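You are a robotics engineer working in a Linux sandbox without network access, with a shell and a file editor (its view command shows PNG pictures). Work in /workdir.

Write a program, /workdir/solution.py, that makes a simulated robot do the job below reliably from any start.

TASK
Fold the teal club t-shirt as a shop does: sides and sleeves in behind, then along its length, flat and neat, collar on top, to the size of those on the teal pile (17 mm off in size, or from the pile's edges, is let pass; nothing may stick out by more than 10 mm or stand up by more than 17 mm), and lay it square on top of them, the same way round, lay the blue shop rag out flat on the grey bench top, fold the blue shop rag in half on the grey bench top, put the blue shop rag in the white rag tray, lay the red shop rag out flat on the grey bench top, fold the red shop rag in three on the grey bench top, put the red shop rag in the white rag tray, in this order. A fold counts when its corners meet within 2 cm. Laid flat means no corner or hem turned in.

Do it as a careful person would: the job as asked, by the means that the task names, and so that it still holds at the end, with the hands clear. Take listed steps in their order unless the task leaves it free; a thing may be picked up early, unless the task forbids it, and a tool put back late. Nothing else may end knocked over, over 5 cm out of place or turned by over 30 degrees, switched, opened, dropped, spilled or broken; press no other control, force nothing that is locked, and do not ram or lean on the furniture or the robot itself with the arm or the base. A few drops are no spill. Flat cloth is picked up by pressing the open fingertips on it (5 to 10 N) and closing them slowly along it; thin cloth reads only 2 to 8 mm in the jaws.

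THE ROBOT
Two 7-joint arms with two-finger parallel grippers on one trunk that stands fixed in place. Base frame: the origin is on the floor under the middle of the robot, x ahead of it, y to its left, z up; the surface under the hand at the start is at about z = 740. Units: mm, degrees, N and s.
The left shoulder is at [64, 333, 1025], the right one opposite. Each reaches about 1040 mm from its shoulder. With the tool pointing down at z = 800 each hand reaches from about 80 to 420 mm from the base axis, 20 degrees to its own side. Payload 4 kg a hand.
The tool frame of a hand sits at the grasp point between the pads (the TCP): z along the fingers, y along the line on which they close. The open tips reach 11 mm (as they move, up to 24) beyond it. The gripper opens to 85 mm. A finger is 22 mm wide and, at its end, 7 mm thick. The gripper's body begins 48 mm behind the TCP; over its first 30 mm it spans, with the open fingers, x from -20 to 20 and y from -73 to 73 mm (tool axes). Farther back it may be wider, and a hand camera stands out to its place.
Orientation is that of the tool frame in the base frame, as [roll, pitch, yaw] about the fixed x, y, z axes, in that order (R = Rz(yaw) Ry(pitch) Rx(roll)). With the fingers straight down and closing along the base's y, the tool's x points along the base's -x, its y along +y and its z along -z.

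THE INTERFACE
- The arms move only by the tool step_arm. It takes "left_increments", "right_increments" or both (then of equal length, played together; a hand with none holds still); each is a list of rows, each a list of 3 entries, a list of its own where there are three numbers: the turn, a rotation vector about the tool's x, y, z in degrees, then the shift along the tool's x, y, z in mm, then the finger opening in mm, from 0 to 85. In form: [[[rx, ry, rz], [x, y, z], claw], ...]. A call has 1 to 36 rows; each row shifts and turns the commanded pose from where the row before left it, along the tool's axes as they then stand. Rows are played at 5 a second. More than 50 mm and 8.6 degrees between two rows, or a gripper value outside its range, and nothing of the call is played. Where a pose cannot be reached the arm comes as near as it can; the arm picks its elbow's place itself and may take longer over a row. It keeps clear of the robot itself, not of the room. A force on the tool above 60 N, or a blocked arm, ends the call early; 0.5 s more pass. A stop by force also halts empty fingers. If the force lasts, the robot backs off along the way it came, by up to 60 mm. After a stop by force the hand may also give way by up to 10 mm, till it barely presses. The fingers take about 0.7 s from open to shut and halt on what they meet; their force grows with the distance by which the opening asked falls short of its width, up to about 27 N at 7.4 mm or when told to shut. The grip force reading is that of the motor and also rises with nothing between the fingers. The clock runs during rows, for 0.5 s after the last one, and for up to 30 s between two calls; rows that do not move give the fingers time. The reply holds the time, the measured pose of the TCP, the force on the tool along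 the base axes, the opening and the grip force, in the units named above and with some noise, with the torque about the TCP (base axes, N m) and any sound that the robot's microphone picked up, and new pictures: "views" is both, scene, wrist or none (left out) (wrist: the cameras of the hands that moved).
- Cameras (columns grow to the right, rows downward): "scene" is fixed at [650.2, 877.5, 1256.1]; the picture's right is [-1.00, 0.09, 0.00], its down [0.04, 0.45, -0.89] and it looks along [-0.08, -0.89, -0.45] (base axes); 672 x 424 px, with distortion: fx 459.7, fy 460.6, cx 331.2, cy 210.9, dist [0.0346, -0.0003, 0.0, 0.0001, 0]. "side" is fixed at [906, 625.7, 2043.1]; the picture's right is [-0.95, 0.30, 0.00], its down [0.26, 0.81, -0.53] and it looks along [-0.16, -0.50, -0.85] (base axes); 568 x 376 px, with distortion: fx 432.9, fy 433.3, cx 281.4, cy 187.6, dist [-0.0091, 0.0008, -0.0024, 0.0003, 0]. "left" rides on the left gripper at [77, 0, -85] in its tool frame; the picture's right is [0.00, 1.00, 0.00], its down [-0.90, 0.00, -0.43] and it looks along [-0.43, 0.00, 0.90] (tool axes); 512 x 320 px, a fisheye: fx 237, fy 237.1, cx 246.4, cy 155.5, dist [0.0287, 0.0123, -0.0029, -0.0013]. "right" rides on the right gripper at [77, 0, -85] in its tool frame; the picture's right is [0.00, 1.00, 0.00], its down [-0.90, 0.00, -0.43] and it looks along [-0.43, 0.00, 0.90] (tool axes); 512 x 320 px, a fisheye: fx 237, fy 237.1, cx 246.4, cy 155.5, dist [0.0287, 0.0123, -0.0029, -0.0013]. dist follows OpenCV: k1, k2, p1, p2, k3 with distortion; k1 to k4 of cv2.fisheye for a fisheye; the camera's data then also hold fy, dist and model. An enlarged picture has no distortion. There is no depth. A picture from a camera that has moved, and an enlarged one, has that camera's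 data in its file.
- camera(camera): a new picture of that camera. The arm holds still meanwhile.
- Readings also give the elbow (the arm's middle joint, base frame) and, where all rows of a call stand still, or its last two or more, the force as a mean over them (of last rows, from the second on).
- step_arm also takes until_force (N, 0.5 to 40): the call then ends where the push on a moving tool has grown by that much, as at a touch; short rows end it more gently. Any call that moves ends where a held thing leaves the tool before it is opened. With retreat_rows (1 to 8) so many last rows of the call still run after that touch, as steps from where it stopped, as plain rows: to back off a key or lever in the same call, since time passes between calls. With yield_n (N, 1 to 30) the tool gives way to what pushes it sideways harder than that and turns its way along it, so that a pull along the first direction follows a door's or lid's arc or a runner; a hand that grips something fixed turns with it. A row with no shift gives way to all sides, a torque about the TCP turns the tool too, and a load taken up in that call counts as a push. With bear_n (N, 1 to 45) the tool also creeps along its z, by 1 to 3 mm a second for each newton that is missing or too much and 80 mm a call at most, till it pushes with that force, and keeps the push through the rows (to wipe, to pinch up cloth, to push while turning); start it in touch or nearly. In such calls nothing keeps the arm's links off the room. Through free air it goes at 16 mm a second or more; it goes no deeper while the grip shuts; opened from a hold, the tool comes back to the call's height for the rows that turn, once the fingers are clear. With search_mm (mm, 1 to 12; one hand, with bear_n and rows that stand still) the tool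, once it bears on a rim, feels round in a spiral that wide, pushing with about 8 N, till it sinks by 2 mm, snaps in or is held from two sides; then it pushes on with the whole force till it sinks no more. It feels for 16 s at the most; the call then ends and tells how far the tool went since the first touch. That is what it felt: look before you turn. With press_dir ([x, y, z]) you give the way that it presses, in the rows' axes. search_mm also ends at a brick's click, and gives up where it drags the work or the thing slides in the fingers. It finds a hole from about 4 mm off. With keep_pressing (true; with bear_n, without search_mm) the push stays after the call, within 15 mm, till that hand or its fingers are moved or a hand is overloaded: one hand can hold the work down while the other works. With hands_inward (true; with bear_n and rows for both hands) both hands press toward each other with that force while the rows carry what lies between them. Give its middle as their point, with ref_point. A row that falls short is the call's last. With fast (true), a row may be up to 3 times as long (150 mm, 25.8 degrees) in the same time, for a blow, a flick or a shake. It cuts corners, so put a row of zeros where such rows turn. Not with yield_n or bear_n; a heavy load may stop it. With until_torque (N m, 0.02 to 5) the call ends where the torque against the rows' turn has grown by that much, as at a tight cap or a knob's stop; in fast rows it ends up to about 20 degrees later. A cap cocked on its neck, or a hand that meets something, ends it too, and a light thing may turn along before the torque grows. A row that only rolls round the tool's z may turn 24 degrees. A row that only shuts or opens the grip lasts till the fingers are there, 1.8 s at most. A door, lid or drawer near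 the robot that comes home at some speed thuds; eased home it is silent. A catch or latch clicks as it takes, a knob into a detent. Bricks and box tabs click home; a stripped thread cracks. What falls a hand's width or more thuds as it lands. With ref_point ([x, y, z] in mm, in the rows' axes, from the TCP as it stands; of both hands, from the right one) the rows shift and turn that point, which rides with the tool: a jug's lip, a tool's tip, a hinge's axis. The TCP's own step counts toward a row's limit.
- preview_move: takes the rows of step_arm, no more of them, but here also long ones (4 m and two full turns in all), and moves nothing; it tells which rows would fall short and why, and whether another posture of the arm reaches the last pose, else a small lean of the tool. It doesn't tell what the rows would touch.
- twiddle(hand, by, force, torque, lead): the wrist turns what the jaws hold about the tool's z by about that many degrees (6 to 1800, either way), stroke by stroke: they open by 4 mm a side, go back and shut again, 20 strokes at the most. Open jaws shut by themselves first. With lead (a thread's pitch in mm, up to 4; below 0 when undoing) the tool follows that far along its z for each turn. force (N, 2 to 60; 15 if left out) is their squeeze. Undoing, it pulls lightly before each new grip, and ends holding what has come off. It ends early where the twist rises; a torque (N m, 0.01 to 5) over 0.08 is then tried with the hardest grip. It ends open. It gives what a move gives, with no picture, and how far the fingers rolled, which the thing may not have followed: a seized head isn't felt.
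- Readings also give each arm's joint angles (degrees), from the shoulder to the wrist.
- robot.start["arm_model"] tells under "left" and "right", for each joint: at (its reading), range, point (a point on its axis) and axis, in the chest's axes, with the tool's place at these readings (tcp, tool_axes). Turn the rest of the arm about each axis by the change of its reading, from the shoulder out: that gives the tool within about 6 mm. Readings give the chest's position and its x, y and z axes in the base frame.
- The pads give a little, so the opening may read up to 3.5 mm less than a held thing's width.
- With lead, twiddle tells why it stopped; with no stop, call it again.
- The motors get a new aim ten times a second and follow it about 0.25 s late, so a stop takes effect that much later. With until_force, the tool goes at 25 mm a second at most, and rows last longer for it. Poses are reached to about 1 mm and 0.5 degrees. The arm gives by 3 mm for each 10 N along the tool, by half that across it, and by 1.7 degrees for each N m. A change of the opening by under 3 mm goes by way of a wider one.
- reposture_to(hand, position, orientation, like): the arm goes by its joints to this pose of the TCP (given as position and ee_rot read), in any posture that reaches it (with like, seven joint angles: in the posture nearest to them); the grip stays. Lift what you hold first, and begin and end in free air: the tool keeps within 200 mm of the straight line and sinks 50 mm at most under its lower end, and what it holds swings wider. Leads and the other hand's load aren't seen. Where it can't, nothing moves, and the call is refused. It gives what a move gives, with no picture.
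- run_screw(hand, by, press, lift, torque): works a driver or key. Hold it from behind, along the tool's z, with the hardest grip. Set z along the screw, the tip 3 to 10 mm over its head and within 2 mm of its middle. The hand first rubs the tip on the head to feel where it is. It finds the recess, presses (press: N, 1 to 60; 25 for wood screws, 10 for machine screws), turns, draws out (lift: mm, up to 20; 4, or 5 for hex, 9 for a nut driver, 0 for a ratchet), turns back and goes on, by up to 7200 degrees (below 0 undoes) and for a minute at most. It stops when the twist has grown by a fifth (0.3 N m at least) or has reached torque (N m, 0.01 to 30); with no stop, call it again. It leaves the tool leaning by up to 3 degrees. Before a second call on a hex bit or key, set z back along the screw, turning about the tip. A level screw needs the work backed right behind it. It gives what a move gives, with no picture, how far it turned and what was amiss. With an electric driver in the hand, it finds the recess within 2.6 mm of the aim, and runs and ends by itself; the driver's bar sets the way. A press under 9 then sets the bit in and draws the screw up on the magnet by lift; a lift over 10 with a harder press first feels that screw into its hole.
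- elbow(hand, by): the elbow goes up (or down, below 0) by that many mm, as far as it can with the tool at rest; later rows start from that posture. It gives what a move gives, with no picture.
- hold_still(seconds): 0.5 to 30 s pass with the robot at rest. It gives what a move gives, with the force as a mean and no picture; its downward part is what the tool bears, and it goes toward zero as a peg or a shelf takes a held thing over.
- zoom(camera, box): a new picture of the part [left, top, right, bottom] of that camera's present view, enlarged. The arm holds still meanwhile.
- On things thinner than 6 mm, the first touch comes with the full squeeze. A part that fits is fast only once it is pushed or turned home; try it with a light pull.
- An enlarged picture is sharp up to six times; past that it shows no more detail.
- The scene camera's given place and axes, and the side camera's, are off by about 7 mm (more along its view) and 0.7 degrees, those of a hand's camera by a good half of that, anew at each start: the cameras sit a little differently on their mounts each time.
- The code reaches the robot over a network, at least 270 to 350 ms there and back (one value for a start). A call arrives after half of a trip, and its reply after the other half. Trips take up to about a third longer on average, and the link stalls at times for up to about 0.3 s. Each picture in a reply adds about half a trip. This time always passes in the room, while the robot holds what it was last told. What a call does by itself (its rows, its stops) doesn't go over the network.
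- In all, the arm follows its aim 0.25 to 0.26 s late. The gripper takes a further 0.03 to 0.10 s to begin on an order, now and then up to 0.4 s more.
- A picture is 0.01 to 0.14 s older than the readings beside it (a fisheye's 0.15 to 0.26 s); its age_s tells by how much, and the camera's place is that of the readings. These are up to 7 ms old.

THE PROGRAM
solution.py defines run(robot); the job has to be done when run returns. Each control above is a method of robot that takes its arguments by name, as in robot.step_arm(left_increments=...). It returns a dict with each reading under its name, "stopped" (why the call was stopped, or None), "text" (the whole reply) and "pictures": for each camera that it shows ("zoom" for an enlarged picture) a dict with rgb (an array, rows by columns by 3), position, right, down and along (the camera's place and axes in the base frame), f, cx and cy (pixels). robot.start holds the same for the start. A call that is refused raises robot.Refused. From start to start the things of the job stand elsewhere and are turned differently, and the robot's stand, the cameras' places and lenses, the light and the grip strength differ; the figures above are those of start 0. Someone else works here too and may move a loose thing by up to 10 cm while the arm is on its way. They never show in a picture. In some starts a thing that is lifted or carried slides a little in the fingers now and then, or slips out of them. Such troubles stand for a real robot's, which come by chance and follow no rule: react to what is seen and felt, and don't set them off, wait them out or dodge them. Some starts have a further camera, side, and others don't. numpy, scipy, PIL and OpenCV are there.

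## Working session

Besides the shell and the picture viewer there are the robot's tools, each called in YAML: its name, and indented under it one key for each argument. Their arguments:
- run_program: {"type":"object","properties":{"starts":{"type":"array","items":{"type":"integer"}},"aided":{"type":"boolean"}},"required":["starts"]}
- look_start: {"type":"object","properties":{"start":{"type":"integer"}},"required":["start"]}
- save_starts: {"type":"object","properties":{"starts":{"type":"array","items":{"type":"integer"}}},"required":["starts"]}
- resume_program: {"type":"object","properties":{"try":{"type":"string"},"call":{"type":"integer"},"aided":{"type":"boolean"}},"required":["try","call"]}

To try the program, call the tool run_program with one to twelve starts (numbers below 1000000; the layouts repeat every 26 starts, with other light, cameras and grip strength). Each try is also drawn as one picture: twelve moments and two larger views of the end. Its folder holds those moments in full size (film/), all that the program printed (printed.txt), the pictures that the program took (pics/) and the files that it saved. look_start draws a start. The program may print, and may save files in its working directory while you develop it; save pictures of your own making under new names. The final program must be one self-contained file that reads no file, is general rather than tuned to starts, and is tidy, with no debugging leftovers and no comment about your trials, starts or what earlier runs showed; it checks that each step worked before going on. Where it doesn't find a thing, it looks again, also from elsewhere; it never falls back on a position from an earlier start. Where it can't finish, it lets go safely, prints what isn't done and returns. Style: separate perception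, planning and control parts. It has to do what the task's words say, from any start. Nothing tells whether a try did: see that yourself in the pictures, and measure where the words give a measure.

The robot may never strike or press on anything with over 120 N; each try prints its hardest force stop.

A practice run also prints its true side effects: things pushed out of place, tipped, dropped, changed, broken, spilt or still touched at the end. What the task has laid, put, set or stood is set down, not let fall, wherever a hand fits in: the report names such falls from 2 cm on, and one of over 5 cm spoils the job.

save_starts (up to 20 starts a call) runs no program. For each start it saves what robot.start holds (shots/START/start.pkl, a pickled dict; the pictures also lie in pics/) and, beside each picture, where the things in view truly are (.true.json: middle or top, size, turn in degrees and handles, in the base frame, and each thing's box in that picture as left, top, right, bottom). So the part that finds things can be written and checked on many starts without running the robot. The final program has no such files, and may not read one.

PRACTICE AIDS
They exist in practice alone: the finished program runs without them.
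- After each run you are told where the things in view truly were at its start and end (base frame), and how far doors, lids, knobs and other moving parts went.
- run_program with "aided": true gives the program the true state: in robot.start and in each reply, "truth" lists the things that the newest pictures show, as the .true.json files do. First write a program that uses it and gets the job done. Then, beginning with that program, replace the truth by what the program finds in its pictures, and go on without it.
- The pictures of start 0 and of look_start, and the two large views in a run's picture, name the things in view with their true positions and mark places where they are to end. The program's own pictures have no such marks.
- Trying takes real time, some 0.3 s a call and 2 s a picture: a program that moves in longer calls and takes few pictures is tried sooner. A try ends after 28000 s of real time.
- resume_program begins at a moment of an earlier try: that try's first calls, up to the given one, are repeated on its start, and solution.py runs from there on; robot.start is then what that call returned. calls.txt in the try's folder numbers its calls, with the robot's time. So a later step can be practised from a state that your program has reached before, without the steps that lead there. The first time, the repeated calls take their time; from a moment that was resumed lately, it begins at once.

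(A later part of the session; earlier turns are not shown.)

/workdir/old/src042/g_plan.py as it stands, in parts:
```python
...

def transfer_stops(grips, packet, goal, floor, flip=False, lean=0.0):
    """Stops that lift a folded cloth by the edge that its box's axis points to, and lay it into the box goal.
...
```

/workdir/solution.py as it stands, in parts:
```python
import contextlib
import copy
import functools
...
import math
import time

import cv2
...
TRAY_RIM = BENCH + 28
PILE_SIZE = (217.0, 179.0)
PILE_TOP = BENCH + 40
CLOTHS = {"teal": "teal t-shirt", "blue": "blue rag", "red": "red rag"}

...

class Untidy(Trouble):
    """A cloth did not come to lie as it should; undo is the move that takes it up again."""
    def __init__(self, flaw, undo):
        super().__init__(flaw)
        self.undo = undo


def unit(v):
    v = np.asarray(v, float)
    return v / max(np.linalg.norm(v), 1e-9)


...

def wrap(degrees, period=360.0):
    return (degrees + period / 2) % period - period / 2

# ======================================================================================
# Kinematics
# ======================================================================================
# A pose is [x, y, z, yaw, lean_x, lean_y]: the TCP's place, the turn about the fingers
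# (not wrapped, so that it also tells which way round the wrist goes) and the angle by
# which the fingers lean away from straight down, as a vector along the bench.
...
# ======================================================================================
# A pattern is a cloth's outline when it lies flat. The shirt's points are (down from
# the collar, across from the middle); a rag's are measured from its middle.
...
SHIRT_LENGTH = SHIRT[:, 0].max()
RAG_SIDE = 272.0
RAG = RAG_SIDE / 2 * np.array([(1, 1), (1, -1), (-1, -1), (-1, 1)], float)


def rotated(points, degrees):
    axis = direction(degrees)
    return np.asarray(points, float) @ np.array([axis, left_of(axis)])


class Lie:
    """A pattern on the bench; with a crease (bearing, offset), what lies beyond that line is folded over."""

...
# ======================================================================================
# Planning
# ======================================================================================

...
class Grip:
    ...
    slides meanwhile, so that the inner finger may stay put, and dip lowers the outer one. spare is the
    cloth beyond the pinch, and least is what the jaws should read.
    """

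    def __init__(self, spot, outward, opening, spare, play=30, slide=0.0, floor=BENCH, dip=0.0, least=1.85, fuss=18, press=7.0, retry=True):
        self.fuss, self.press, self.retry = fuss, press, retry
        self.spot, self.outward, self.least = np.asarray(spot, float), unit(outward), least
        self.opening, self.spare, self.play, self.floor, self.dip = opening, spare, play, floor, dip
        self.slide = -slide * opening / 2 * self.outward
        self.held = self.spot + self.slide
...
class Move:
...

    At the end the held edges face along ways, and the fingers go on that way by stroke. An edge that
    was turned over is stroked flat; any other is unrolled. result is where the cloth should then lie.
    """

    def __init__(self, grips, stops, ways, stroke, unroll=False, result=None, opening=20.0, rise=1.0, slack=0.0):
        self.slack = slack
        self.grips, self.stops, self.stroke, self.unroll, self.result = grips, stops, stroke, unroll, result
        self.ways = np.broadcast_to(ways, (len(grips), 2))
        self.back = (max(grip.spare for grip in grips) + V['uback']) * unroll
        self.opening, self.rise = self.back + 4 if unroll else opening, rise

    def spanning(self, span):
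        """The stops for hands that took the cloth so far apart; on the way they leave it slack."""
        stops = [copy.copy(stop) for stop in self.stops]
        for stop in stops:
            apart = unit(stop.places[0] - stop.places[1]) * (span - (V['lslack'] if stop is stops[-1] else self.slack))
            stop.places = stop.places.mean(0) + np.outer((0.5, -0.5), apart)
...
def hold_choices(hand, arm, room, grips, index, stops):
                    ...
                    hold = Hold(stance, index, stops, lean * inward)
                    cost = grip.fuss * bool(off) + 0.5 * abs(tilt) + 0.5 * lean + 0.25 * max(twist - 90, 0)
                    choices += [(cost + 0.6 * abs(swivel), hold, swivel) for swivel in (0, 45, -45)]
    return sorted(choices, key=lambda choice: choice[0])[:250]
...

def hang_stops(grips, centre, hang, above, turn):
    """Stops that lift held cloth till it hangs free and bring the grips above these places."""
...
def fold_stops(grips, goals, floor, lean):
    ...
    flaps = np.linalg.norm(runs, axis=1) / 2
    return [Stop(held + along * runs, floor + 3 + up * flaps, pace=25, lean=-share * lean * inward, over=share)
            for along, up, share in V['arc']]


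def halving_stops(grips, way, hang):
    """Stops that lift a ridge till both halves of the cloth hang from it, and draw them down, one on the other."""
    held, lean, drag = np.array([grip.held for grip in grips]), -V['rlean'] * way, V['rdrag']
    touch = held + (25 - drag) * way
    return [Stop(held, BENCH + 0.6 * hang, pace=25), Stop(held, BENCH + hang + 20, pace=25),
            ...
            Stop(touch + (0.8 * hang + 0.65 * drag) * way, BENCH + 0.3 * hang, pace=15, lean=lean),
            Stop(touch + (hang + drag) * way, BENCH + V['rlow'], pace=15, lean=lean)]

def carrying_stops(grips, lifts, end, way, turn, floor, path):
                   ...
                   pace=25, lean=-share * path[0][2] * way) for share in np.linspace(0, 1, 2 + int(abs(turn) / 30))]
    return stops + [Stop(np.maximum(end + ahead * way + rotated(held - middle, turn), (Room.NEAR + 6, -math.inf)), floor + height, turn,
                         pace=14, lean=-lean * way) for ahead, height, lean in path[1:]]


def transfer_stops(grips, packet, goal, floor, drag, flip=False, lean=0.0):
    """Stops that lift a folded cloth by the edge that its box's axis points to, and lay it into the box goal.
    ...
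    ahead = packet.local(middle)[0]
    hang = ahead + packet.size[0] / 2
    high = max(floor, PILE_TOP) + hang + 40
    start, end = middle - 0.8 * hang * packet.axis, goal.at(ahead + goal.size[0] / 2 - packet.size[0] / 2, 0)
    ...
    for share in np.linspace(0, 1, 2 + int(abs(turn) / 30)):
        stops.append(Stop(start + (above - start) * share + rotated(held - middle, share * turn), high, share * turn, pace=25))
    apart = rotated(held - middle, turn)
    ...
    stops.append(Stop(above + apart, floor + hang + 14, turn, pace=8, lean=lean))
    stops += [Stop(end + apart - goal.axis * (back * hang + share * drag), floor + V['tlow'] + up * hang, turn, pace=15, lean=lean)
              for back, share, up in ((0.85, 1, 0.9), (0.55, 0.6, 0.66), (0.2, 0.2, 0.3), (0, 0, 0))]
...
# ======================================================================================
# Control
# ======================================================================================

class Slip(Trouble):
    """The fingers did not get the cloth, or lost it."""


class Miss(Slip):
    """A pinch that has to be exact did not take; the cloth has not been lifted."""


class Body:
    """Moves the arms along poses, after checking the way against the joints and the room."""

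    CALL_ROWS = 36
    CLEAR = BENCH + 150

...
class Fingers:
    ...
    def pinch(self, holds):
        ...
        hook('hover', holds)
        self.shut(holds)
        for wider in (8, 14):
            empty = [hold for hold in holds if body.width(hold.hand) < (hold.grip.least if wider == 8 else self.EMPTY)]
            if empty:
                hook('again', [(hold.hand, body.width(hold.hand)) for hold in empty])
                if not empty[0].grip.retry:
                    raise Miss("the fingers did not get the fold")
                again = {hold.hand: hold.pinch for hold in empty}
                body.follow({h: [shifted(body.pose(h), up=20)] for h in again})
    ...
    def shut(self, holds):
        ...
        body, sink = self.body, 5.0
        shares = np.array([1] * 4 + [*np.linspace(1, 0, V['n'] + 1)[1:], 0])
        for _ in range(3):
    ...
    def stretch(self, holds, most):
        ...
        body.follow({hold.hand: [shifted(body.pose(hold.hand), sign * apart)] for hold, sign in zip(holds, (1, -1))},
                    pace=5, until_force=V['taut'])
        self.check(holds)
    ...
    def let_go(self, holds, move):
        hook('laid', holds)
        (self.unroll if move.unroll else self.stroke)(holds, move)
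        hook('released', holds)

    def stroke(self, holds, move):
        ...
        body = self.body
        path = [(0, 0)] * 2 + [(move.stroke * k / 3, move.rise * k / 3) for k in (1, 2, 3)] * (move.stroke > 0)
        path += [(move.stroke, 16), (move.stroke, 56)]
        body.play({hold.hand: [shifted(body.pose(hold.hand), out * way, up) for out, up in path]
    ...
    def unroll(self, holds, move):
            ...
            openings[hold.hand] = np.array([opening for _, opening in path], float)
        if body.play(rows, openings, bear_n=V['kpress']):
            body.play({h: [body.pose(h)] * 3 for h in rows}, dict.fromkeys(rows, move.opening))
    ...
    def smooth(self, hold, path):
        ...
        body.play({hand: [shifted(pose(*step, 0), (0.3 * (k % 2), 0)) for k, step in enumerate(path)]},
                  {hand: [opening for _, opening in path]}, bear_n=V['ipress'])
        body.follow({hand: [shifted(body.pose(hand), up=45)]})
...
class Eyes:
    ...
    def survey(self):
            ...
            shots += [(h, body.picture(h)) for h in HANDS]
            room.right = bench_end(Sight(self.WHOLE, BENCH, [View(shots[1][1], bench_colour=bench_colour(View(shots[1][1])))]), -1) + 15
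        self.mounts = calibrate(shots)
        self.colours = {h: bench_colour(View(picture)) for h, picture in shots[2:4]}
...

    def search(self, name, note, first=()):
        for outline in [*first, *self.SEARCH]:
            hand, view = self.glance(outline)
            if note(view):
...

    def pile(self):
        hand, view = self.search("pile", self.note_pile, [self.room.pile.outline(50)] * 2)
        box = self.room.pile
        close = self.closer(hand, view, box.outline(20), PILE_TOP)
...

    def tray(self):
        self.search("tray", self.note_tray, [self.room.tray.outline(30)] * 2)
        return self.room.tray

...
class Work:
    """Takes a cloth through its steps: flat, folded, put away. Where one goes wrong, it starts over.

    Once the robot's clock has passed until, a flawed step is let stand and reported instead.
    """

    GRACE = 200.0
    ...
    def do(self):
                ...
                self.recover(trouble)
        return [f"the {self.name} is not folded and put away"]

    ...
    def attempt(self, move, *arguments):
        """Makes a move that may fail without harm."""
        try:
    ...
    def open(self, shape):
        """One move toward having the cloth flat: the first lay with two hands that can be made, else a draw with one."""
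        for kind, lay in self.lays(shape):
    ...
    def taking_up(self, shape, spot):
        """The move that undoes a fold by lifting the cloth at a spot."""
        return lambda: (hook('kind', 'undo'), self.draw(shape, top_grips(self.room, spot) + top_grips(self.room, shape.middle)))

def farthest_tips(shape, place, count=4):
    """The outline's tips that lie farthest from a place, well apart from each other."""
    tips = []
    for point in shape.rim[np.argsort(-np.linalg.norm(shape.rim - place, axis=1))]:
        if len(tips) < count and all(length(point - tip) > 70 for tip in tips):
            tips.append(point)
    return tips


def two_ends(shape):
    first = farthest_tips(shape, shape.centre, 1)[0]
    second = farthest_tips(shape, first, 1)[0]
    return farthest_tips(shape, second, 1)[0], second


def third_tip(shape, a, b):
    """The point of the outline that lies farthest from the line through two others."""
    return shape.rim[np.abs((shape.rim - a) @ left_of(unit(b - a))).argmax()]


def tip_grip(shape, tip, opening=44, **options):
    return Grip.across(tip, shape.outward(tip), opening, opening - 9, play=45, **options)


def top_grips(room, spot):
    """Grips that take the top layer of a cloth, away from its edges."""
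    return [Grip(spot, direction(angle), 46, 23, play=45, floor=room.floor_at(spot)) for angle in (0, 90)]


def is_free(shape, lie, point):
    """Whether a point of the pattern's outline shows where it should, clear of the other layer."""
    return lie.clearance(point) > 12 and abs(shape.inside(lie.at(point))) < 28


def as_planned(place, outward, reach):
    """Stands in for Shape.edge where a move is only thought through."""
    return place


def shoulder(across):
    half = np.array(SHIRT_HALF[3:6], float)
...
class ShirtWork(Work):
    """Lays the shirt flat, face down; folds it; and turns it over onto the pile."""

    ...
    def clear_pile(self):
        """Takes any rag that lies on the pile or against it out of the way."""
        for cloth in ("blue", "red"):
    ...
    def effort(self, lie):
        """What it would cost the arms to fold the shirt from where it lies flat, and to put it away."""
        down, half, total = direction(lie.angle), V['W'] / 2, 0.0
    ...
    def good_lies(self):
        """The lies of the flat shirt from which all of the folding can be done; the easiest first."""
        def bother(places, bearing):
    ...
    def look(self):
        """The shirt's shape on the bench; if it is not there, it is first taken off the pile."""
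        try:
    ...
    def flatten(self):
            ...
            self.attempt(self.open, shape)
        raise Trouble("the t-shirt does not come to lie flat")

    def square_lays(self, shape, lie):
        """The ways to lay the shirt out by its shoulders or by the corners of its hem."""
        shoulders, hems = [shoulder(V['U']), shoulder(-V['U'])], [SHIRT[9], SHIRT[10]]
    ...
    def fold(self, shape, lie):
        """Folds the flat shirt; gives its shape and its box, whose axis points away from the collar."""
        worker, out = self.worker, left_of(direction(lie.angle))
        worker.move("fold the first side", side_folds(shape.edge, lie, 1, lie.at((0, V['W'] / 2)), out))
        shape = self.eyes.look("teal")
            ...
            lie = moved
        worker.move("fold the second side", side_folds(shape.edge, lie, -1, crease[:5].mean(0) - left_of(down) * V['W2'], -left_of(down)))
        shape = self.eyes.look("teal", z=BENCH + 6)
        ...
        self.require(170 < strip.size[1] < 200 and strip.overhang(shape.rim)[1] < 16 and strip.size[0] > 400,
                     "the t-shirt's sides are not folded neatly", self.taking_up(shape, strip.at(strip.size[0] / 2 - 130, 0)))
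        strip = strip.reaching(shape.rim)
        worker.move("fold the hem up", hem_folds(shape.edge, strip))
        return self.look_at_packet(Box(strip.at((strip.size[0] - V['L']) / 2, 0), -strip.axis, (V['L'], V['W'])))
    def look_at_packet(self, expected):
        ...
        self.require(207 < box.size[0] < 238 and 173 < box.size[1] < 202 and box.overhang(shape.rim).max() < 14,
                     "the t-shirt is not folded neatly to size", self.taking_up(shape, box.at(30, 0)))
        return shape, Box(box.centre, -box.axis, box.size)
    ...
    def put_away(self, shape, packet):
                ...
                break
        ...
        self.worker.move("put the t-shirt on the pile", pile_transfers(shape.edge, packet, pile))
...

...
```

View /workdir/out/c.png

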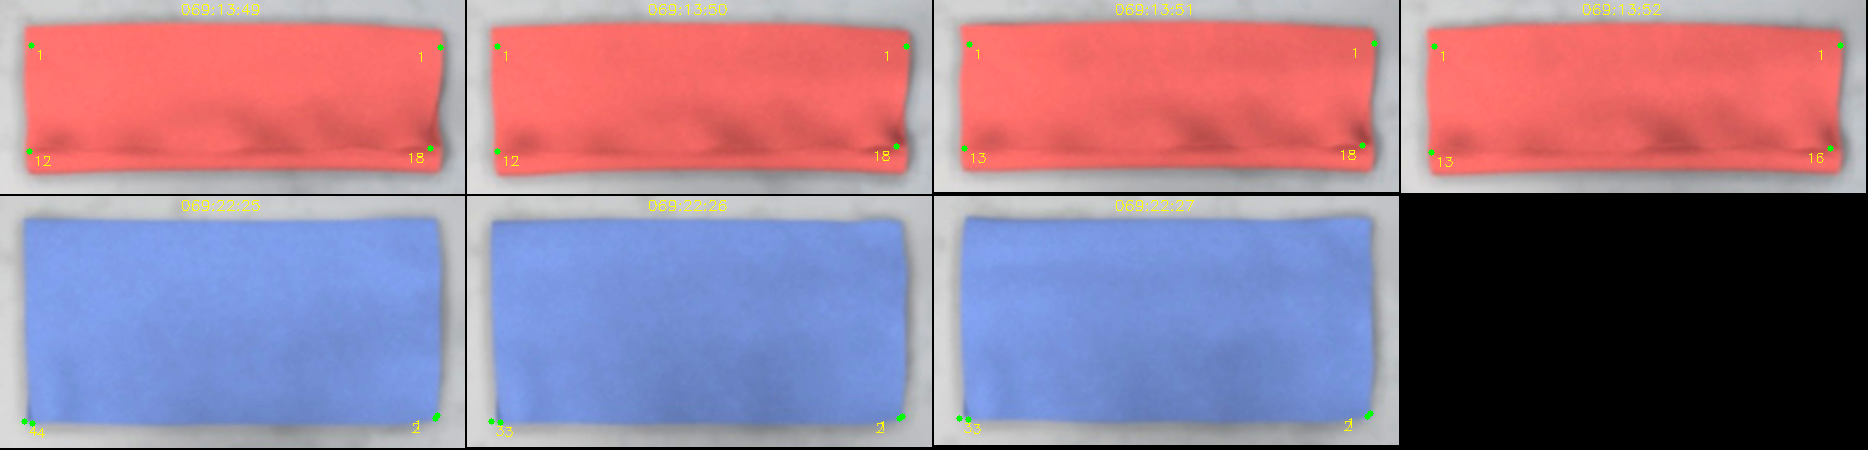

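```bash
cd /workdir; cp -r src old/src_069; mkdir -p fin; cat > tools/tidy1.py <<'E'
import re
def rd(n): return open(f'/workdir/src/{n}.py').read()
def sub(s,*pairs):
    for a,b in zip(pairs[::2],pairs[1::2]):
        assert s.count(a)==1,(s.count(a),a);s=s.replace(a,b)
    return s
def wr(n,s): open(f'/workdir/fin/{n}.py','w').write(s.strip('\n')+'\n\n\n')
a=sub(rd('a_head'),'import contextlib\n','''"""Folds the t-shirt onto its pile, then the blue rag and the red rag into their tray.

Each cloth is lifted and laid out with both hands till it is seen to be flat, then folded and put
away. Every step is checked in the pictures of the hands' cameras, and done over if it went wrong.
Lengths are in mm and angles in degrees, in the robot's base frame.
"""

import contextlib
''','import time\n','','CLOTHS = {"teal": "teal t-shirt"','CLOTHS = {"teal": "t-shirt"',
'PILE_SIZE = (217.0, 179.0)\n','PILE_SIZE = (217.0, 179.0)  # as its top shows from above\n',
'''class Untidy(Trouble):''','''class Slip(Trouble):
    """The fingers did not get the cloth, or lost it."""


class Miss(Slip):
    """A pinch that has to be exact did not take at these grips; the cloth has not been lifted."""

    def __init__(self, indices):
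        super().__init__("the fingers did not get the fold")
        self.indices = indices


class Untidy(Trouble):''',
'''        self.undo = undo

''','''        self.undo = undo


# Pictures in which nothing can be made out end in a failed lookup or fit.
MISHAPS = (Trouble, IndexError, ValueError)

''',
'''def wrap(degrees''','''def rotated(points, degrees):
    axis = direction(degrees)
    return np.asarray(points, float) @ np.array([axis, left_of(axis)])


def wrap(degrees''')
wr('a_head',a);wr('b_kin',rd('b_kin'));wr('d_cam',rd('d_cam'));wr('e_see',rd('e_see'))
f=sub(rd('f_fit'),'''def rotated(points, degrees):
    axis = direction(degrees)
    return np.asarray(points, float) @ np.array([axis, left_of(axis)])


''','')
f+='''

def farthest_tips(shape, place, count=4):
    """The outline's tips that lie farthest from a place, well apart from each other."""
    tips = []
    for point in shape.rim[np.argsort(-np.linalg.norm(shape.rim - place, axis=1))]:
        if len(tips) < count and all(length(point - tip) > 70 for tip in tips):
            tips.append(point)
    return tips


def two_ends(shape):
    first = farthest_tips(shape, shape.centre, 1)[0]
    second = farthest_tips(shape, first, 1)[0]
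    return farthest_tips(shape, second, 1)[0], second


def third_tip(shape, a, b):
    """The point of the outline that lies farthest from the line through two others."""
    return shape.rim[np.abs((shape.rim - a) @ left_of(unit(b - a))).argmax()]


def is_free(shape, lie, point):
    """Whether a point of the pattern's outline shows where it should, clear of the other layer."""
    return lie.clearance(point) > 12 and abs(shape.inside(lie.at(point))) < 28


def showing_hems(shape):
    """The pairs of square corners that are the two ends of a rag's hem, and the way out over it; the clearest first."""
    found = []
    for a, b in itertools.combinations(shape.corners(), 2):
        line, span = unit(b.tip - a.tip), length(b.tip - a.tip)
        out = left_of(line) * np.sign(left_of(line) @ a.outward)
        askew = max(abs(wrap(heading(a.outward) - heading(out - line))), abs(wrap(heading(b.outward) - heading(out + line))))
        if RAG_SIDE - 40 < span < RAG_SIDE + 16 and askew < 24 and max(a.flaw, b.flaw) < 24:
            doubt = a.flaw + b.flaw + 0.5 * askew + 0.4 * abs(span - RAG_SIDE) + 0.1 * abs(wrap(heading(out), 180))
            found.append((doubt, a, b, out))
    return [entry[1:] for entry in sorted(found, key=lambda entry: entry[0])]


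def spread_corners(shape):
    """The flaw, place and direction of each corner of a rag that shows at about its full size, else nothing."""
    box = shape.box((1, 0))
    if shape.area < 0.92 * RAG_SIDE ** 2 or np.abs(box.size - RAG_SIDE).max() > 20:
        return []
    ways = [unit(place - box.centre) for place in box.outline()]
    tips = [shape.tip(place, way, 40) for place, way in zip(box.outline(), ways)]
    flaws = [25 * max(shape.bluntness(tip) - 1.15, 0) - shape.inside(place) for tip, place in zip(tips, box.outline())]
    return list(zip(flaws, tips, ways))


def lies_flat(shape, corners, leeway):
    """Whether a rag shows at its full size, with four sharp corners."""
    return (shape.area > 0.96 * RAG_SIDE ** 2 - 200 * leeway and shape.box((1, 0)).size.min() > RAG_SIDE - 8 - leeway / 2
            and max(flaw for flaw, _, _ in corners) < SHARP_CORNER + leeway)
'''
f=sub(f,'RAG_SIDE = 272.0\n','RAG_SIDE = 272.0\nSHARP_CORNER = 13.5  # the most that a flat corner seems to lack\n')
wr('f_fit',f)
g=sub(rd('g_plan'),'# Planning\n','# Planning: room, grips and postures\n',
'''    cloth beyond the pinch, and least is what the jaws should read.
    """

    def __init__(self, spot, outward, opening, spare, play=30, slide=0.0, floor=BENCH, dip=0.0, least=1.85, fuss=18, press=7.0, retry=True):
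        self.fuss, self.press, self.retry = fuss, press, retry
        self.spot, self.outward, self.least = np.asarray(spot, float), unit(outward), least
        self.opening, self.spare, self.play, self.floor, self.dip = opening, spare, play, floor, dip
''','''    cloth beyond the pinch, and fuss the cost of closing askew. The jaws should then read between least
    and most; a grip that is exact is not tried again on the spot.
    """

    def __init__(self, spot, outward, opening, spare, play=30, fuss=18, floor=BENCH, slide=0.0, dip=0.0, press=7.0,
                 least=1.85, most=math.inf, exact=False):
        self.spot, self.outward, self.opening, self.spare = np.asarray(spot, float), unit(outward), opening, spare
        self.play, self.fuss, self.floor, self.dip, self.press = play, fuss, floor, dip, press
        self.least, self.most, self.exact = least, most, exact
''',
'''    At the end the held edges face along ways, and the fingers go on that way by stroke. An edge that
    was turned over is stroked flat; any other is unrolled. result is where the cloth should then lie.
''','''    At the end the held edges face along ways, and the fingers open and go on that way by stroke, rising
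    a little. With unroll, they first draw the edge back out. result is where the cloth should then lie.
''',
'''        self.slack = slack
        self.grips, self.stops, self.stroke, self.unroll, self.result = grips, stops, stroke, unroll, result
''','''        self.grips, self.stops, self.stroke, self.unroll = grips, stops, stroke, unroll
        self.result, self.rise, self.slack = result, rise, slack
''',"V['uback']","10",
"self.opening, self.rise = self.back + 4 if unroll else opening, rise","self.opening = self.back + 4 if unroll else opening",
"(V['lslack'] if stop is stops[-1] else self.slack)","self.slack",
'''"""The stops for hands that took the cloth so far apart; on the way they leave it slack."""''','''"""The stops for hands that took the cloth so far apart and leave it a little slack."""''',
'''                    cost = grip.fuss * bool(off) + 0.5 * abs(tilt) + 0.5 * lean + 0.25 * max(twist - 90, 0)
''','''                    cost = (grip.fuss * bool(off) + 0.5 * abs(tilt) + 2 * max(abs(tilt) - 30, 0) + 0.5 * lean
                            + 0.25 * max(twist - 90, 0))
''',
'''def hang_stops(''','''# ======================================================================================
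# Planning: the paths of held cloth
# ======================================================================================

def hang_stops(''',
'''    return [Stop(held + along * runs, floor + 3 + up * flaps, pace=25, lean=-share * lean * inward, over=share)
            for along, up, share in V['arc']]''','''    return [Stop(held + along * runs, floor + 3 + up * flaps, pace=25, lean=-share * lean * inward, over=share)
            for along, up, share in ((0.15, 0.42, 0), (0.5, 0.8, 0), (0.78, 0.66, 0.5), (0.94, 0.33, 1), (1, 0, 1))]''',
'def halving_stops(grips, way, hang):','def halving_stops(grips, way, hang, back):',
'''-V['rlean'] * way, V['rdrag']
    touch = held + (25 - drag) * way''','''-30 * way, 35
    touch = held - back * way''',"V['rlow']","8",
'def transfer_stops(grips, packet, goal, floor, drag, flip=False, lean=0.0):','def transfer_stops(grips, packet, goal, floor, flip=False, lean=0.0):',
'''    hang = ahead + packet.size[0] / 2
''','''    hang, drag = ahead + packet.size[0] / 2, 8
''',"V['tlow']","4",
'''    return stops + [Stop(np.maximum(end + ahead * way + rotated(held - middle, turn), (Room.NEAR + 6, -math.inf)), floor + height, turn,
                         pace=14, lean=-lean * way) for ahead, height, lean in path[1:]]''','''    for ahead, height, lean in path[1:]:
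        places = np.maximum(end + ahead * way + rotated(held - middle, turn), (Room.NEAR + 6, -math.inf))
        stops.append(Stop(places, floor + height, turn, pace=14, lean=-lean * way))
    return stops''',
'''        stops.append(Stop(start + (above - start) * share + rotated(held - middle, share * turn), high, share * turn, pace=25))''',
'''        places = start + (above - start) * share + rotated(held - middle, share * turn)
        stops.append(Stop(places, high, share * turn, pace=25))''')
wr('g_plan',g)
h=rd('h_ctl');h=h[:h.index('class Slip')]+h[h.index('class Body'):]
h=re.sub(r' *hook\(.*\n','',h)
h=sub(h,'# Control\n','# Control: arms, fingers and cameras\n',
'''        self.shut(holds)
        for wider in (8, 14):
            empty = [hold for hold in holds if body.width(hold.hand) < (hold.grip.least if wider == 8 else self.EMPTY)]
            if empty:
                if not empty[0].grip.retry:
                    raise Miss("the fingers did not get the fold")
''','''        self.shut(holds)
        missed = [hold.index for hold in holds if not hold.grip.least <= body.width(hold.hand) <= hold.grip.most]
        if missed and holds[0].grip.exact:
            raise Miss(missed)
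        for wider in (8, 14):
            empty = [hold for hold in holds if body.width(hold.hand) < (hold.grip.least if wider == 8 else self.EMPTY)]
            if empty:
''',"V['n'] + 1","7","V['taut']","1.5","bear_n=V['kpress']","bear_n=5","bear_n=V['ipress']","bear_n=4",
'''        (self.unroll if move.unroll else self.stroke)(holds, move)
''','''        if move.unroll:
            self.unroll(holds, move)
        else:
            self.stroke(holds, move)
''',
'''        path = [(0, 0)] * 2 + [(move.stroke * k / 3, move.rise * k / 3) for k in (1, 2, 3)] * (move.stroke > 0)
        path += [(move.stroke, 16), (move.stroke, 56)]''','''        path = [(move.stroke * k / 3, move.rise * k / 3) for k in (0, 0, 1, 2, 3)] + [(move.stroke, 16), (move.stroke, 56)]''')
wr('i_ctl',h)
i=re.sub(r' *hook\(.*\n','',rd('i_eyes'))
i=sub(i,'''            room.right = bench_end(Sight(self.WHOLE, BENCH, [View(shots[1][1], bench_colour=bench_colour(View(shots[1][1])))]), -1) + 15
''','''            if len(shots) == 2:
                rough = View(shots[1][1], bench_colour=bench_colour(View(shots[1][1])))
                room.right = bench_end(Sight(self.WHOLE, BENCH, [rough]), -1) + 15
''',
'''    def search(self, name, note, first=()):
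''','''    def search(self, name, note, first=()):
        """Looks at these outlines, then all over the bench, till note finds the thing."""
''',
'''    def pile(self):
''','''    def pile(self):
        """Where the pile stands now."""
''','''    def tray(self):
''','''    def tray(self):
        """Where the tray stands now."""
''')
wr('j_eyes',i)
E
python3 tools/tidy1.py
cat > fin/h_moves.py <<'E'
# ======================================================================================
# Planning: grips and moves for the t-shirt and the rags
# ======================================================================================
# Where a move takes edge, that is Shape.edge, or as_planned if the cloth is not yet there.

# The creases lie a little closer than the pile is wide: they round out when the shirt is turned over.
FOLD_WIDTH, FOLD_LENGTH = 170.0, 223.0
FOLD_BULGE, FOLD_TAPER = 3.0, 6.0

# For a rag of two or three layers: how far its top fold is lifted (back, up), where it ends beyond
# the tray's middle, and the way there (ahead, up, lean). Drawn in over the rim, the two halves are
# brushed the right way; of three layers, the lowest is laid down first.
TRAY_PATHS = {
    2: (((37, 70), (93, 137)), 50,
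        ((-159, 179, 20), (-159, 128, 20), (-129, 115, 20), (-84, 85, 20), (-45, 45, 24), (0, 8, 24))),
    3: (((31, 46), (62, 87), (20, 188)), 26,
        ((31, 220, 0), (31, 182, 0), (13, 166, 0), (-98, 110, 12), (-86, 80, 12), (-40, 62, 12), (-11, 35, 25), (0, 8, 25)))}

# Pinches on the top fold of such a rag (opening, depth, dip); after a miss, the next one is tried.
FOLD_PINCHES = {2: ((48, 19, 1.5), (48, 19, 2.7), (48, 19, 0.4), (52, 24, 1.5)),
                3: ((39, 19, 3.0), (39, 19, 1.8), (39, 19, 4.2), (43, 23, 3.0))}


def as_planned(place, _outward, _reach):
    return place


def outline_points(polygon, step=40.0):
    """Points along a polygon's sides."""
    return np.concatenate([np.linspace(a, b, 1 + int(length(b - a) / step), endpoint=False)
                           for a, b in zip(polygon, np.roll(polygon, -1, 0))])


def cover_points(polygon):
    """Points along a polygon's sides, and a few within."""
    rim = outline_points(polygon)
    return np.concatenate([rim, (rim[::3] + rim.mean(0)) / 2])


def within_reach(place):
    return np.clip(place, (270, -420), (790, 560))


def tip_grip(shape, tip, opening=44, **options):
    return Grip.across(tip, shape.outward(tip), opening, opening - 9, play=45, **options)


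def top_grips(room, spot):
    """Grips that take the top layer of a cloth, away from its edges."""
    return [Grip(spot, direction(angle), 46, 23, play=45, floor=room.floor_at(spot)) for angle in (0, 90)]


def shoulder(across):
    """A point on the shirt's shoulder seam."""
    half = np.array(SHIRT_HALF[3:6], float)
    return np.array([np.interp(abs(across), half[:, 1], half[:, 0]), across])


def side_folds(edge, lie, side, crease, outward):
    """The ways to fold one side of the shirt, by its cuff and its hem, in over the line through crease."""
    grips = [Grip.across(edge(lie.spread((down, side * across)), outward, 50), outward, 36, 28, play=25, fuss=fuss)
             for down, across, fuss in ((136, 231, 18), (415, 157, 60))]
    goals = [grip.edge - 2 * ((grip.edge - crease) @ outward + more) * outward
             for grip, more in zip(grips, (FOLD_BULGE, FOLD_BULGE + FOLD_TAPER))]
    for lean in (30, 12):
        yield Move(grips, fold_stops(grips, goals, BENCH + 8, lean), -outward, 22, rise=4)


def hem_folds(edge, strip):
    """The ways to fold the hem of the strip, whose axis points to the collar, up toward the collar."""
    crease = strip.at(strip.size[0] / 2 - FOLD_LENGTH, 0)
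    for across, lean in ((62, 30), (62, 12), (72, 12), (72, 0), (48, 12)):
        grips = [Grip.across(edge(strip.at(-strip.size[0] / 2, side * across), -strip.axis, 30), -strip.axis, 40, 32, play=25)
                 for side in (1, -1)]
        goals = [grip.edge + 2 * ((crease - grip.edge) @ strip.axis - 2 * FOLD_BULGE) * strip.axis for grip in grips]
        yield Move(grips, fold_stops(grips, goals, BENCH + 8, lean), strip.axis, 20)


def packet_grips(edge, packet):
    """Grips on the fold that the folded shirt's axis points to."""
    return [Grip.across(edge(packet.at(packet.size[0] / 2, across), packet.axis, 25), packet.axis, 44, 34, play=20)
            for across in (54, -54)]


def pile_transfers(edge, packet, pile):
    """The ways to lift the folded shirt by its fold and lay it on the pile, turned over."""
    grips, goal = packet_grips(edge, packet), Box(pile.at(-3, 0), -pile.axis, packet.size)
    for lean in (25, 12, 0, -15, -30):
        yield Move(grips, transfer_stops(grips, packet, goal, PILE_TOP + 6, True, lean), goal.axis, 30, result=goal, opening=30)


def rag_grip(shape, place, out, reach, play):
    return Grip.across(shape.edge(place, out, reach), out, 44, 34, play=play)


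def corner_grip(shape, corner, out):
    """A grip near a square corner, on the side that faces out."""
    toward = min(corner.ways, key=lambda way: abs(way @ out))
    return rag_grip(shape, corner.tip + 14 * toward, out, 15, 20)


def hem_grip(shape, corner, side, distance):
    """A grip on one of a corner's sides."""
    way = corner.ways[side]
    return rag_grip(shape, corner.tip + distance * way, left_of(way) * np.sign(left_of(way) @ corner.outward), 20, 30)


def box_hems(shape, corners):
    """For each hem of a rag that lies spread out: the worse flaw of its corners, two grips and the way out."""
    box = shape.box((1, 0))
    for out in (box.axis, -box.axis, left_of(box.axis), -left_of(box.axis)):
        places = [box.centre + RAG_SIDE / 2 * out + side * (RAG_SIDE / 2 - 16) * left_of(out) for side in (1, -1)]
        yield max(flaw for flaw, _, way in corners if way @ out > 0), [rag_grip(shape, p, out, 20, 20) for p in places], out


def rag_folds(shape, box, layers):
    """The ways to pinch up a ridge across a flat rag and lay it over, so that the side its box's axis points to is on top."""
    along = box.size[0] * (0.5 - {2: 0.5, 3: 0.3125}[layers])
    spots = [shape.edge(box.at(along, 0) + side * box.size[1] / 2, side, 25) - 13 * side
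             for side in (left_of(box.axis), -left_of(box.axis))]
    grips = [Grip(spot, box.axis, 42, 21, play=10, exact=True) for spot in spots]
    if layers == 2:
        paths = [halving_stops(grips, -box.axis, RAG_SIDE / 2 - grips[0].spare, back) for back in (10, 90)]
    else:
        run = box.size[0] / 2 + along + 13 - grips[0].spare
        paths = [fold_stops(grips, [spot - run * box.axis for spot in spots], BENCH + 6, 30)]
    size = np.array([RAG_SIDE / layers, RAG_SIDE])
    for stops in paths:
        folded = Box(stops[-1].places.mean(0) + (size[0] / 2 - 15) * box.axis, box.axis, size)
        yield Move(grips, stops, -box.axis, 16, result=folded, rise=4)


def tray_transfers(edge, box, layers, tray, floor, misses=(0, 0)):
    """The ways to take a folded rag by its top fold and lay it in the tray; misses counts those at each grip."""
    out, (lifts, beyond, path) = -box.axis, TRAY_PATHS[layers]
    pinches = [FOLD_PINCHES[layers][count % len(FOLD_PINCHES[layers])] for count in misses]
    for across, aside in ((122, 0), (114, 0), (114, 12)):
        grips = [Grip.across(edge(box.at(-box.size[0] / 2, side * across), out, 25), out, opening, depth, play=10, slide=1,
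                             dip=dip, press=8, most=6 if layers == 3 and max(misses) < 2 else math.inf, exact=True)
                 for side, (opening, depth, dip) in zip((1, -1), pinches)]
        for way in sorted((left_of(tray.axis), -left_of(tray.axis)), key=lambda way: -way @ out):
            goal = Box(tray.centre + aside * tray.axis * np.sign(tray.axis[1]), -way, box.size)
            stops = carrying_stops(grips, lifts, goal.centre + beyond * way, way, wrap(heading(way) - heading(out)), floor, path)
            yield Move(grips, stops, way, 16, result=goal, rise=4, slack=2.5)


E
cat > fin/k_worker.py <<'E'
# ======================================================================================
# Control: whole moves
# ======================================================================================

class Worker:
    """The moves that the job is made of. Each returns where the cloth should then lie."""

    def __init__(self, robot):
        self.room = Room()
        self.body = Body(robot, self.room)
        self.eyes = Eyes(self.body)
        self.fingers = Fingers(self.body)

    def report(self, text):
        print(f"{self.body.clock():5.0f} s  {text}")

    def holds(self, move):
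        if move.finger_gap(self.room) < 4:
            return None
        return plan_holds(self.body.arms, self.body.resting(), self.room, move.grips, move.stops)

    def cost(self, moves):
        """What the first of these moves that the arms allow would cost them; infinite if there is none."""
        return next((holds[0].cost + 60 * rank for rank, holds in enumerate(map(self.holds, moves)) if holds), math.inf)

    def take(self, name, moves):
        """Pinches the cloth for the first of these moves that the arms allow."""
        for move in moves:
            holds = self.holds(move)
            if holds:
                with contextlib.suppress(NoWay):
                    self.fingers.pinch(holds)
                    return holds, move
        raise NoWay(f"the hands cannot {name}")

    def move(self, name, moves):
        holds, move = self.take(name, moves)
        self.fingers.carry(holds, move.spanning(self.fingers.span()) if move.slack else move.stops, first=True)
        self.fingers.let_go(holds, move)
        return move.result

    def smooth(self, tip, outward):
        """Strokes a corner of a cloth outward."""
        grip = Grip(tip - 9 * outward, outward, 62, 0, play=20)
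        holds = self.holds(Move([grip], [Stop(grip.spot, BENCH + 50)], outward, 0))
        if holds:
            self.fingers.smooth(holds[0], [(-31, opening) for opening in range(8, 63, 6)])

    def pat(self, spots, floor):
        """Pats a cloth flat at these spots."""
        stops = [Stop(spot, floor + height) for spot in spots for height in (47, 6, 6, 47)]
        holds = self.holds(Move([Grip(spots[0], (0, 1), 2, 0, play=60, floor=floor + 45)], stops, (0, 1), 0))
        if holds:
            self.fingers.pat(holds[0], stops)

    def draw_out(self, cloth, shape, grips, hang, home, bearings):
        """Lifts a cloth by the first of these grips that a hand can take, and lays it down drawn out long."""
        footprint = cover_points(np.array([(0, 30), (0, -30), (-hang / 2, -110), (-hang, -80), (-hang, 80), (-hang / 2, 110)]))

        def bother(places, bearing):
            return 0.3 * np.linalg.norm(places - direction(bearing) * hang / 2 - home, axis=1)

        def moves():
            placings = list(itertools.islice(self.room.placings(cloth, footprint, bearings, bother), 8))
            for some in (placings[:4], placings[4:]):
                for grip, (end, bearing, _) in itertools.product(grips, some):
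                    above = within_reach(end - direction(bearing) * (hang + 140))
                    stops = hang_stops([grip], shape.centre, hang + grip.floor - BENCH, above[None], 0)
                    stops += lay_stops(end[None], bearing, length(end - above), 0)
                    yield Move([grip], stops, direction(bearing), 20, result=(end + rotated(footprint, bearing), end))

        return self.move(f"draw the {CLOTHS[cloth]} out", moves())

    def lay_out(self, cloth, shape, grips, footprint, home, lead=None, wanted=None, targets=None, span=None, most=None,
                unroll=False):
        """Lifts a cloth by two grips, draws it taut and lays it down with the grips ahead.

        The footprint is the cloth as it should lie behind the grips, which are span apart on it, or most
        at the most. lead is the way that the cloth must go, as it lies now, for the right face to come up,
        and wanted is the best bearing. targets, if given, are the only places and bearings to choose from.
        """
        hang, middle = -footprint[:, 0].min(), (footprint.min(0) + footprint.max(0)) / 2
        gap = grips[0].held - grips[1].held
        line, span, footprint = unit(gap), span or length(gap), cover_points(footprint)

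        def turn_for(bearing):
            if lead is None:
                return wrap(bearing - heading(left_of(line)), 180)
            return wrap(bearing - heading(left_of(line) * np.sign(left_of(line) @ lead)))

        def crosses(bearing):
            apart = [rotated(gap, turn)[1] for turn in np.linspace(0, turn_for(bearing), 9)]
            return min(apart) < -115 and max(apart) > 115

        def bother(places, bearing):
            behind = places - direction(bearing) * (hang + 20)
            askew = abs(wrap(bearing, 180)) * 0.8 if wanted is None else abs(wrap(bearing - wanted)) * 1.5
            return (0.3 * np.linalg.norm(places + rotated(middle, bearing) - home, axis=1) + askew
                    + 0.6 * np.linalg.norm(behind - within_reach(behind), axis=1)
                    + 0.6 * np.linalg.norm(places - np.clip(places, (300, -300), (680, 330)), axis=1)
                    + 4 * max(abs(turn_for(bearing)) - 100, 0) + 1000 * crosses(bearing))

        def planned(end, bearing, width):
            turn, way = turn_for(bearing), direction(bearing)
            above = within_reach(end - way * (hang + 70))
            apart = np.outer((0.5, -0.5), rotated(line, turn))
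            slack = above + apart * min(span - 8, length(gap) + 30)
            stops = hang_stops(grips, shape.centre, hang + grips[0].floor - BENCH, slack, turn)
            stops += [Stop(above + apart * width, stops[-1].heights, turn)]
            stops += lay_stops(end + apart * width, bearing, length(end - above), turn)
            return Move(grips, stops, [unit(way + side) for side in apart], 12 if unroll else 20, unroll, (end, bearing))

        if not self.holds(Move(grips, [Stop([grip.held for grip in grips], PILE_TOP + 60)], line, 0)):
            targets = []
        elif targets is None:
            targets = itertools.islice(self.room.placings(cloth, footprint, range(0, 360, 15), bother), 10)
        holds, move = self.take(f"lay the {CLOTHS[cloth]} out", (
            planned(end, bearing, span) for end, bearing, *_ in targets if abs(turn_for(bearing)) < 135 and not crosses(bearing)))
        end, bearing = move.result
        self.fingers.carry(holds, move.stops[:-3], first=True)
        move = planned(end, bearing, self.fingers.stretch(holds, most or span + 70) - 14)
        self.fingers.carry(holds, move.stops[-3:])
        self.fingers.let_go(holds, move)
        return end + rotated(footprint, bearing)


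E
cat > fin/l_job.py <<'E'
# ======================================================================================
# The job
# ======================================================================================

class Work:
    """Takes a cloth through its steps: flat, folded, put away. Where one goes wrong, it starts over.

    Once the robot's clock has passed until, a flawed step is let stand and noted in flaws instead.
    kinds names the moves made so far toward having the cloth flat.
    """

    GRACE, ROUNDS = 200.0, 12
    HOME = HANG = BEARINGS = None

    def __init__(self, worker, cloth, until):
        self.worker, self.eyes, self.room = worker, worker.eyes, worker.room
        self.cloth, self.name, self.until = cloth, CLOTHS[cloth], until
        self.expected, self.held, self.kinds = None, None, []
        self.undone = f"the {self.name} is not folded and put away"
        self.flaws = [self.undone]

    def late(self, grace=0.0):
        return self.worker.body.clock() > self.until + grace

    def do(self):
        for _ in range(self.ROUNDS):
            self.flaws = []
            try:
                return self.go_through()
            except MISHAPS as trouble:
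                self.flaws, self.kinds = [self.undone], []
                self.recover(trouble)
            if self.late(self.GRACE):
                break
        return None

    def recover(self, trouble):
        self.drop(trouble)
        if isinstance(trouble, Untidy):
            self.attempt(trouble.undo)
        elif isinstance(trouble, NoWay):
            self.attempt(lambda: self.open(self.look()))

    def drop(self, trouble):
        """Gives up the move at hand."""
        self.worker.report(trouble)
        self.worker.fingers.put_down()
        self.expected = None

    def attempt(self, move, *arguments):
        """Makes a move that may fail without harm."""
        try:
            move(*arguments)
        except MISHAPS as trouble:
            self.drop(trouble)
            self.kinds.append("slip")

    def require(self, good, flaw, undo):
        if not good and not self.late():
            raise Untidy(flaw, undo)
        self.flaws += [flaw] * (not good)

    def report(self, state, size):
        self.worker.report(f"the {self.name} {state}: {size[0]:.0f} x {size[1]:.0f} mm")

    def look(self):
        return self.eyes.look(self.cloth, self.expected)

    def open(self, shape):
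        """One move toward having the cloth flat: the first lay with two hands that can be made, else a draw with one."""
        for kind, lay in self.lays(shape):
            with contextlib.suppress(NoWay):
                self.expected = self.worker.lay_out(self.cloth, shape, home=self.HOME, **lay)
                self.kinds.append(kind)
                return
        self.draw(shape, self.draw_grips(shape) + top_grips(self.room, shape.middle))

    def draw(self, shape, grips):
        self.expected, self.held = self.worker.draw_out(self.cloth, shape, grips, self.HANG, self.HOME + (30, 0), self.BEARINGS)
        self.kinds.append("draw")

    def taking_up(self, shape, spot):
        """The move that undoes a fold by lifting the cloth at a spot."""
        return lambda: self.draw(shape, top_grips(self.room, spot) + top_grips(self.room, shape.middle))

    def go_through(self):
        """Lays the cloth flat, folds it and puts it away."""
        raise NotImplementedError

    def lays(self, shape):
        """The ways to lay the cloth out with two hands, as kinds and arguments of lay_out; the best first."""
        raise NotImplementedError

    def draw_grips(self, shape):
        """Grips for drawing the cloth out with one hand; the best first."""
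        raise NotImplementedError


class ShirtWork(Work):
    """Lays the shirt flat, face down; folds it; and turns it over onto the pile."""

    HOME = np.array([500.0, 30.0])
    HANG, BEARINGS = 520.0, (90, 270, 75, 105, 255, 285)
    DETOUR = 500.0
    PATS = ((-92, -58), (-92, 58), (-62, 58), (-62, -58), (0, -40), (0, 0), (0, 40), (60, 58), (60, 0), (60, -58))

    def __init__(self, worker, until):
        super().__init__(worker, "teal", until)
        self.lies, self.limit = [], math.inf

    def go_through(self):
        self.clear_pile()
        self.put_away(*self.fold(*self.flatten()))

    def clear_pile(self):
        """Takes any rag that lies on the pile or against it out of the way."""
        for cloth in ("blue", "red"):
            for _ in range(4):
                shape = self.room.cloths.get(cloth)
                if not shape or self.room.pile.distance(shape.rim).min() < 45:
                    self.attempt(self.move_aside, cloth)

    def move_aside(self, cloth):
        shape, pile = self.eyes.look(cloth), self.room.pile
        grips = [tip_grip(shape, tip) for tip in farthest_tips(shape, pile.centre) if pile.distance(tip) > 45]
        if pile.distance(shape.rim).min() < 45:
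            expected, _ = self.worker.draw_out(cloth, shape, grips + top_grips(self.room, shape.middle), 330,
                                               np.array([800.0, self.room.left - 200]), range(0, 360, 30))
            self.eyes.look(cloth, expected)

    def effort(self, lie):
        """What it would cost the arms to fold the shirt from where it lies flat, and to put it away."""
        down, half = direction(lie.angle), FOLD_WIDTH / 2
        total = 45 * abs(math.sin(math.radians(2 * lie.angle)))
        folds = [side_folds(as_planned, lie, side, lie.at((0, side * half)), side * left_of(down)) for side in (1, -1)]
        strip = Box(lie.at((SHIRT_LENGTH / 2, 0)), -down, (SHIRT_LENGTH, FOLD_WIDTH))
        for moves in folds + [hem_folds(as_planned, strip)]:
            total += self.worker.cost(moves)
            if total == math.inf:
                return total
        packet = Box(lie.at((FOLD_LENGTH / 2, 0)), down, (FOLD_LENGTH, FOLD_WIDTH))
        return total + min(self.worker.cost(pile_transfers(as_planned, packet, self.room.pile)), self.DETOUR)

    def good_lies(self):
        """The lies of the flat shirt from which all of the folding can be done; the easiest first."""
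        def bother(places, bearing):
            middles, hems = (places + direction(bearing) * SHIRT_LENGTH * share for share in (0.5, 1))
            return 0.3 * np.linalg.norm(middles - self.HOME, axis=1) + np.maximum(hems[:, 0] - 780, 0)

        found, footprint = [], cover_points((SHIRT - (5, 0)) * (1, 1.06))
        for bearings in ((-15, 0, 15), (-45, -30), (30, 45), (-75, -60), (-90,), (60, 75, 90), range(135, 226, 15)):
            for origin, angle, cost in itertools.islice(self.room.placings("teal", footprint, bearings, bother), 3):
                lie = Lie(SHIRT, *origin, angle)
                found.append((cost + self.effort(lie), lie))
            if bearings[0] > 45 and sum(cost < self.DETOUR for cost, _ in found) >= 2:
                break
        found.sort(key=lambda entry: entry[0])
        self.limit = found[0][0] + 130
        return [lie for cost, lie in found if cost < self.limit]

    def look(self):
        """The shirt's shape on the bench; if it is not there, it is first taken off the pile."""
        try:
            return super().look()
        except Lost:
            self.taking_up(self.look_at_pile(), self.room.pile.at(80, -62))()
            return super().look()

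    def flatten(self):
        """Gives the shape and the lie of the shirt once it is flat, face down, where it can be folded."""
        self.lies, tries = self.lies or self.good_lies(), 0
        while not self.late(self.GRACE):
            shape = self.look()
            flat = shape.shirt_lies[0]
            if flat.score > 0.93 and not shape.printed:
                tries += 1 + 5 * self.late()
                if flat.score > 0.95 - 0.005 * max(tries - 2, 0):
                    if self.effort(flat) < self.limit + 60 * tries:
                        self.report("lies flat", shape.box(direction(flat.angle)).size)
                        return shape, flat
                    self.lies.sort(key=lambda good: length(good.origin - flat.origin) < 50
                                   and abs(wrap(good.angle - flat.angle)) < 15)
            self.attempt(self.open, shape)
        raise Trouble("the t-shirt does not come to lie flat")

    def square_lays(self, shape, lie):
        """The ways to lay the shirt out by its shoulders or by the corners of its hem."""
        shoulders, hems = [shoulder(165), shoulder(-165)], [SHIRT[9], SHIRT[10]]
        for kind, pair, ahead in (("shoulders", shoulders, -1), ("hem", hems, 1)):
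            if all(is_free(shape, lie, p) for p in pair) and lie.over(pair[0]) == lie.over(pair[1]):
                face_up = shape.printed == (lie.over(pair[0]) == lie.over((150, 0)))
                ways = [lie.way(p, (ahead, (0.45 if ahead < 0 else 1) * np.sign(p[1]))) for p in pair]
                edges = [(shape.edge if ahead < 0 else shape.tip)(lie.at(p), way, 35) for p, way in zip(pair, ways)]
                line, bearing = pair[0][0] - 20 * ahead, 90 - 90 * ahead
                yield kind, dict(grips=[Grip.across(edge, way, 37, 29) for edge, way in zip(edges, ways)],
                                 footprint=(SHIRT * (1, 1.08) - (line, 0)) * ahead,
                                 wanted=bearing + (self.lies[0].angle if self.lies else 0),
                                 lead=lie.way(pair[0], (ahead, 0)) * (-1 if face_up else 1), span=2 * pair[0][1] - 20,
                                 targets=[(good.at((line, 0)), good.angle + bearing) for good in self.lies])

    def lays(self, shape):
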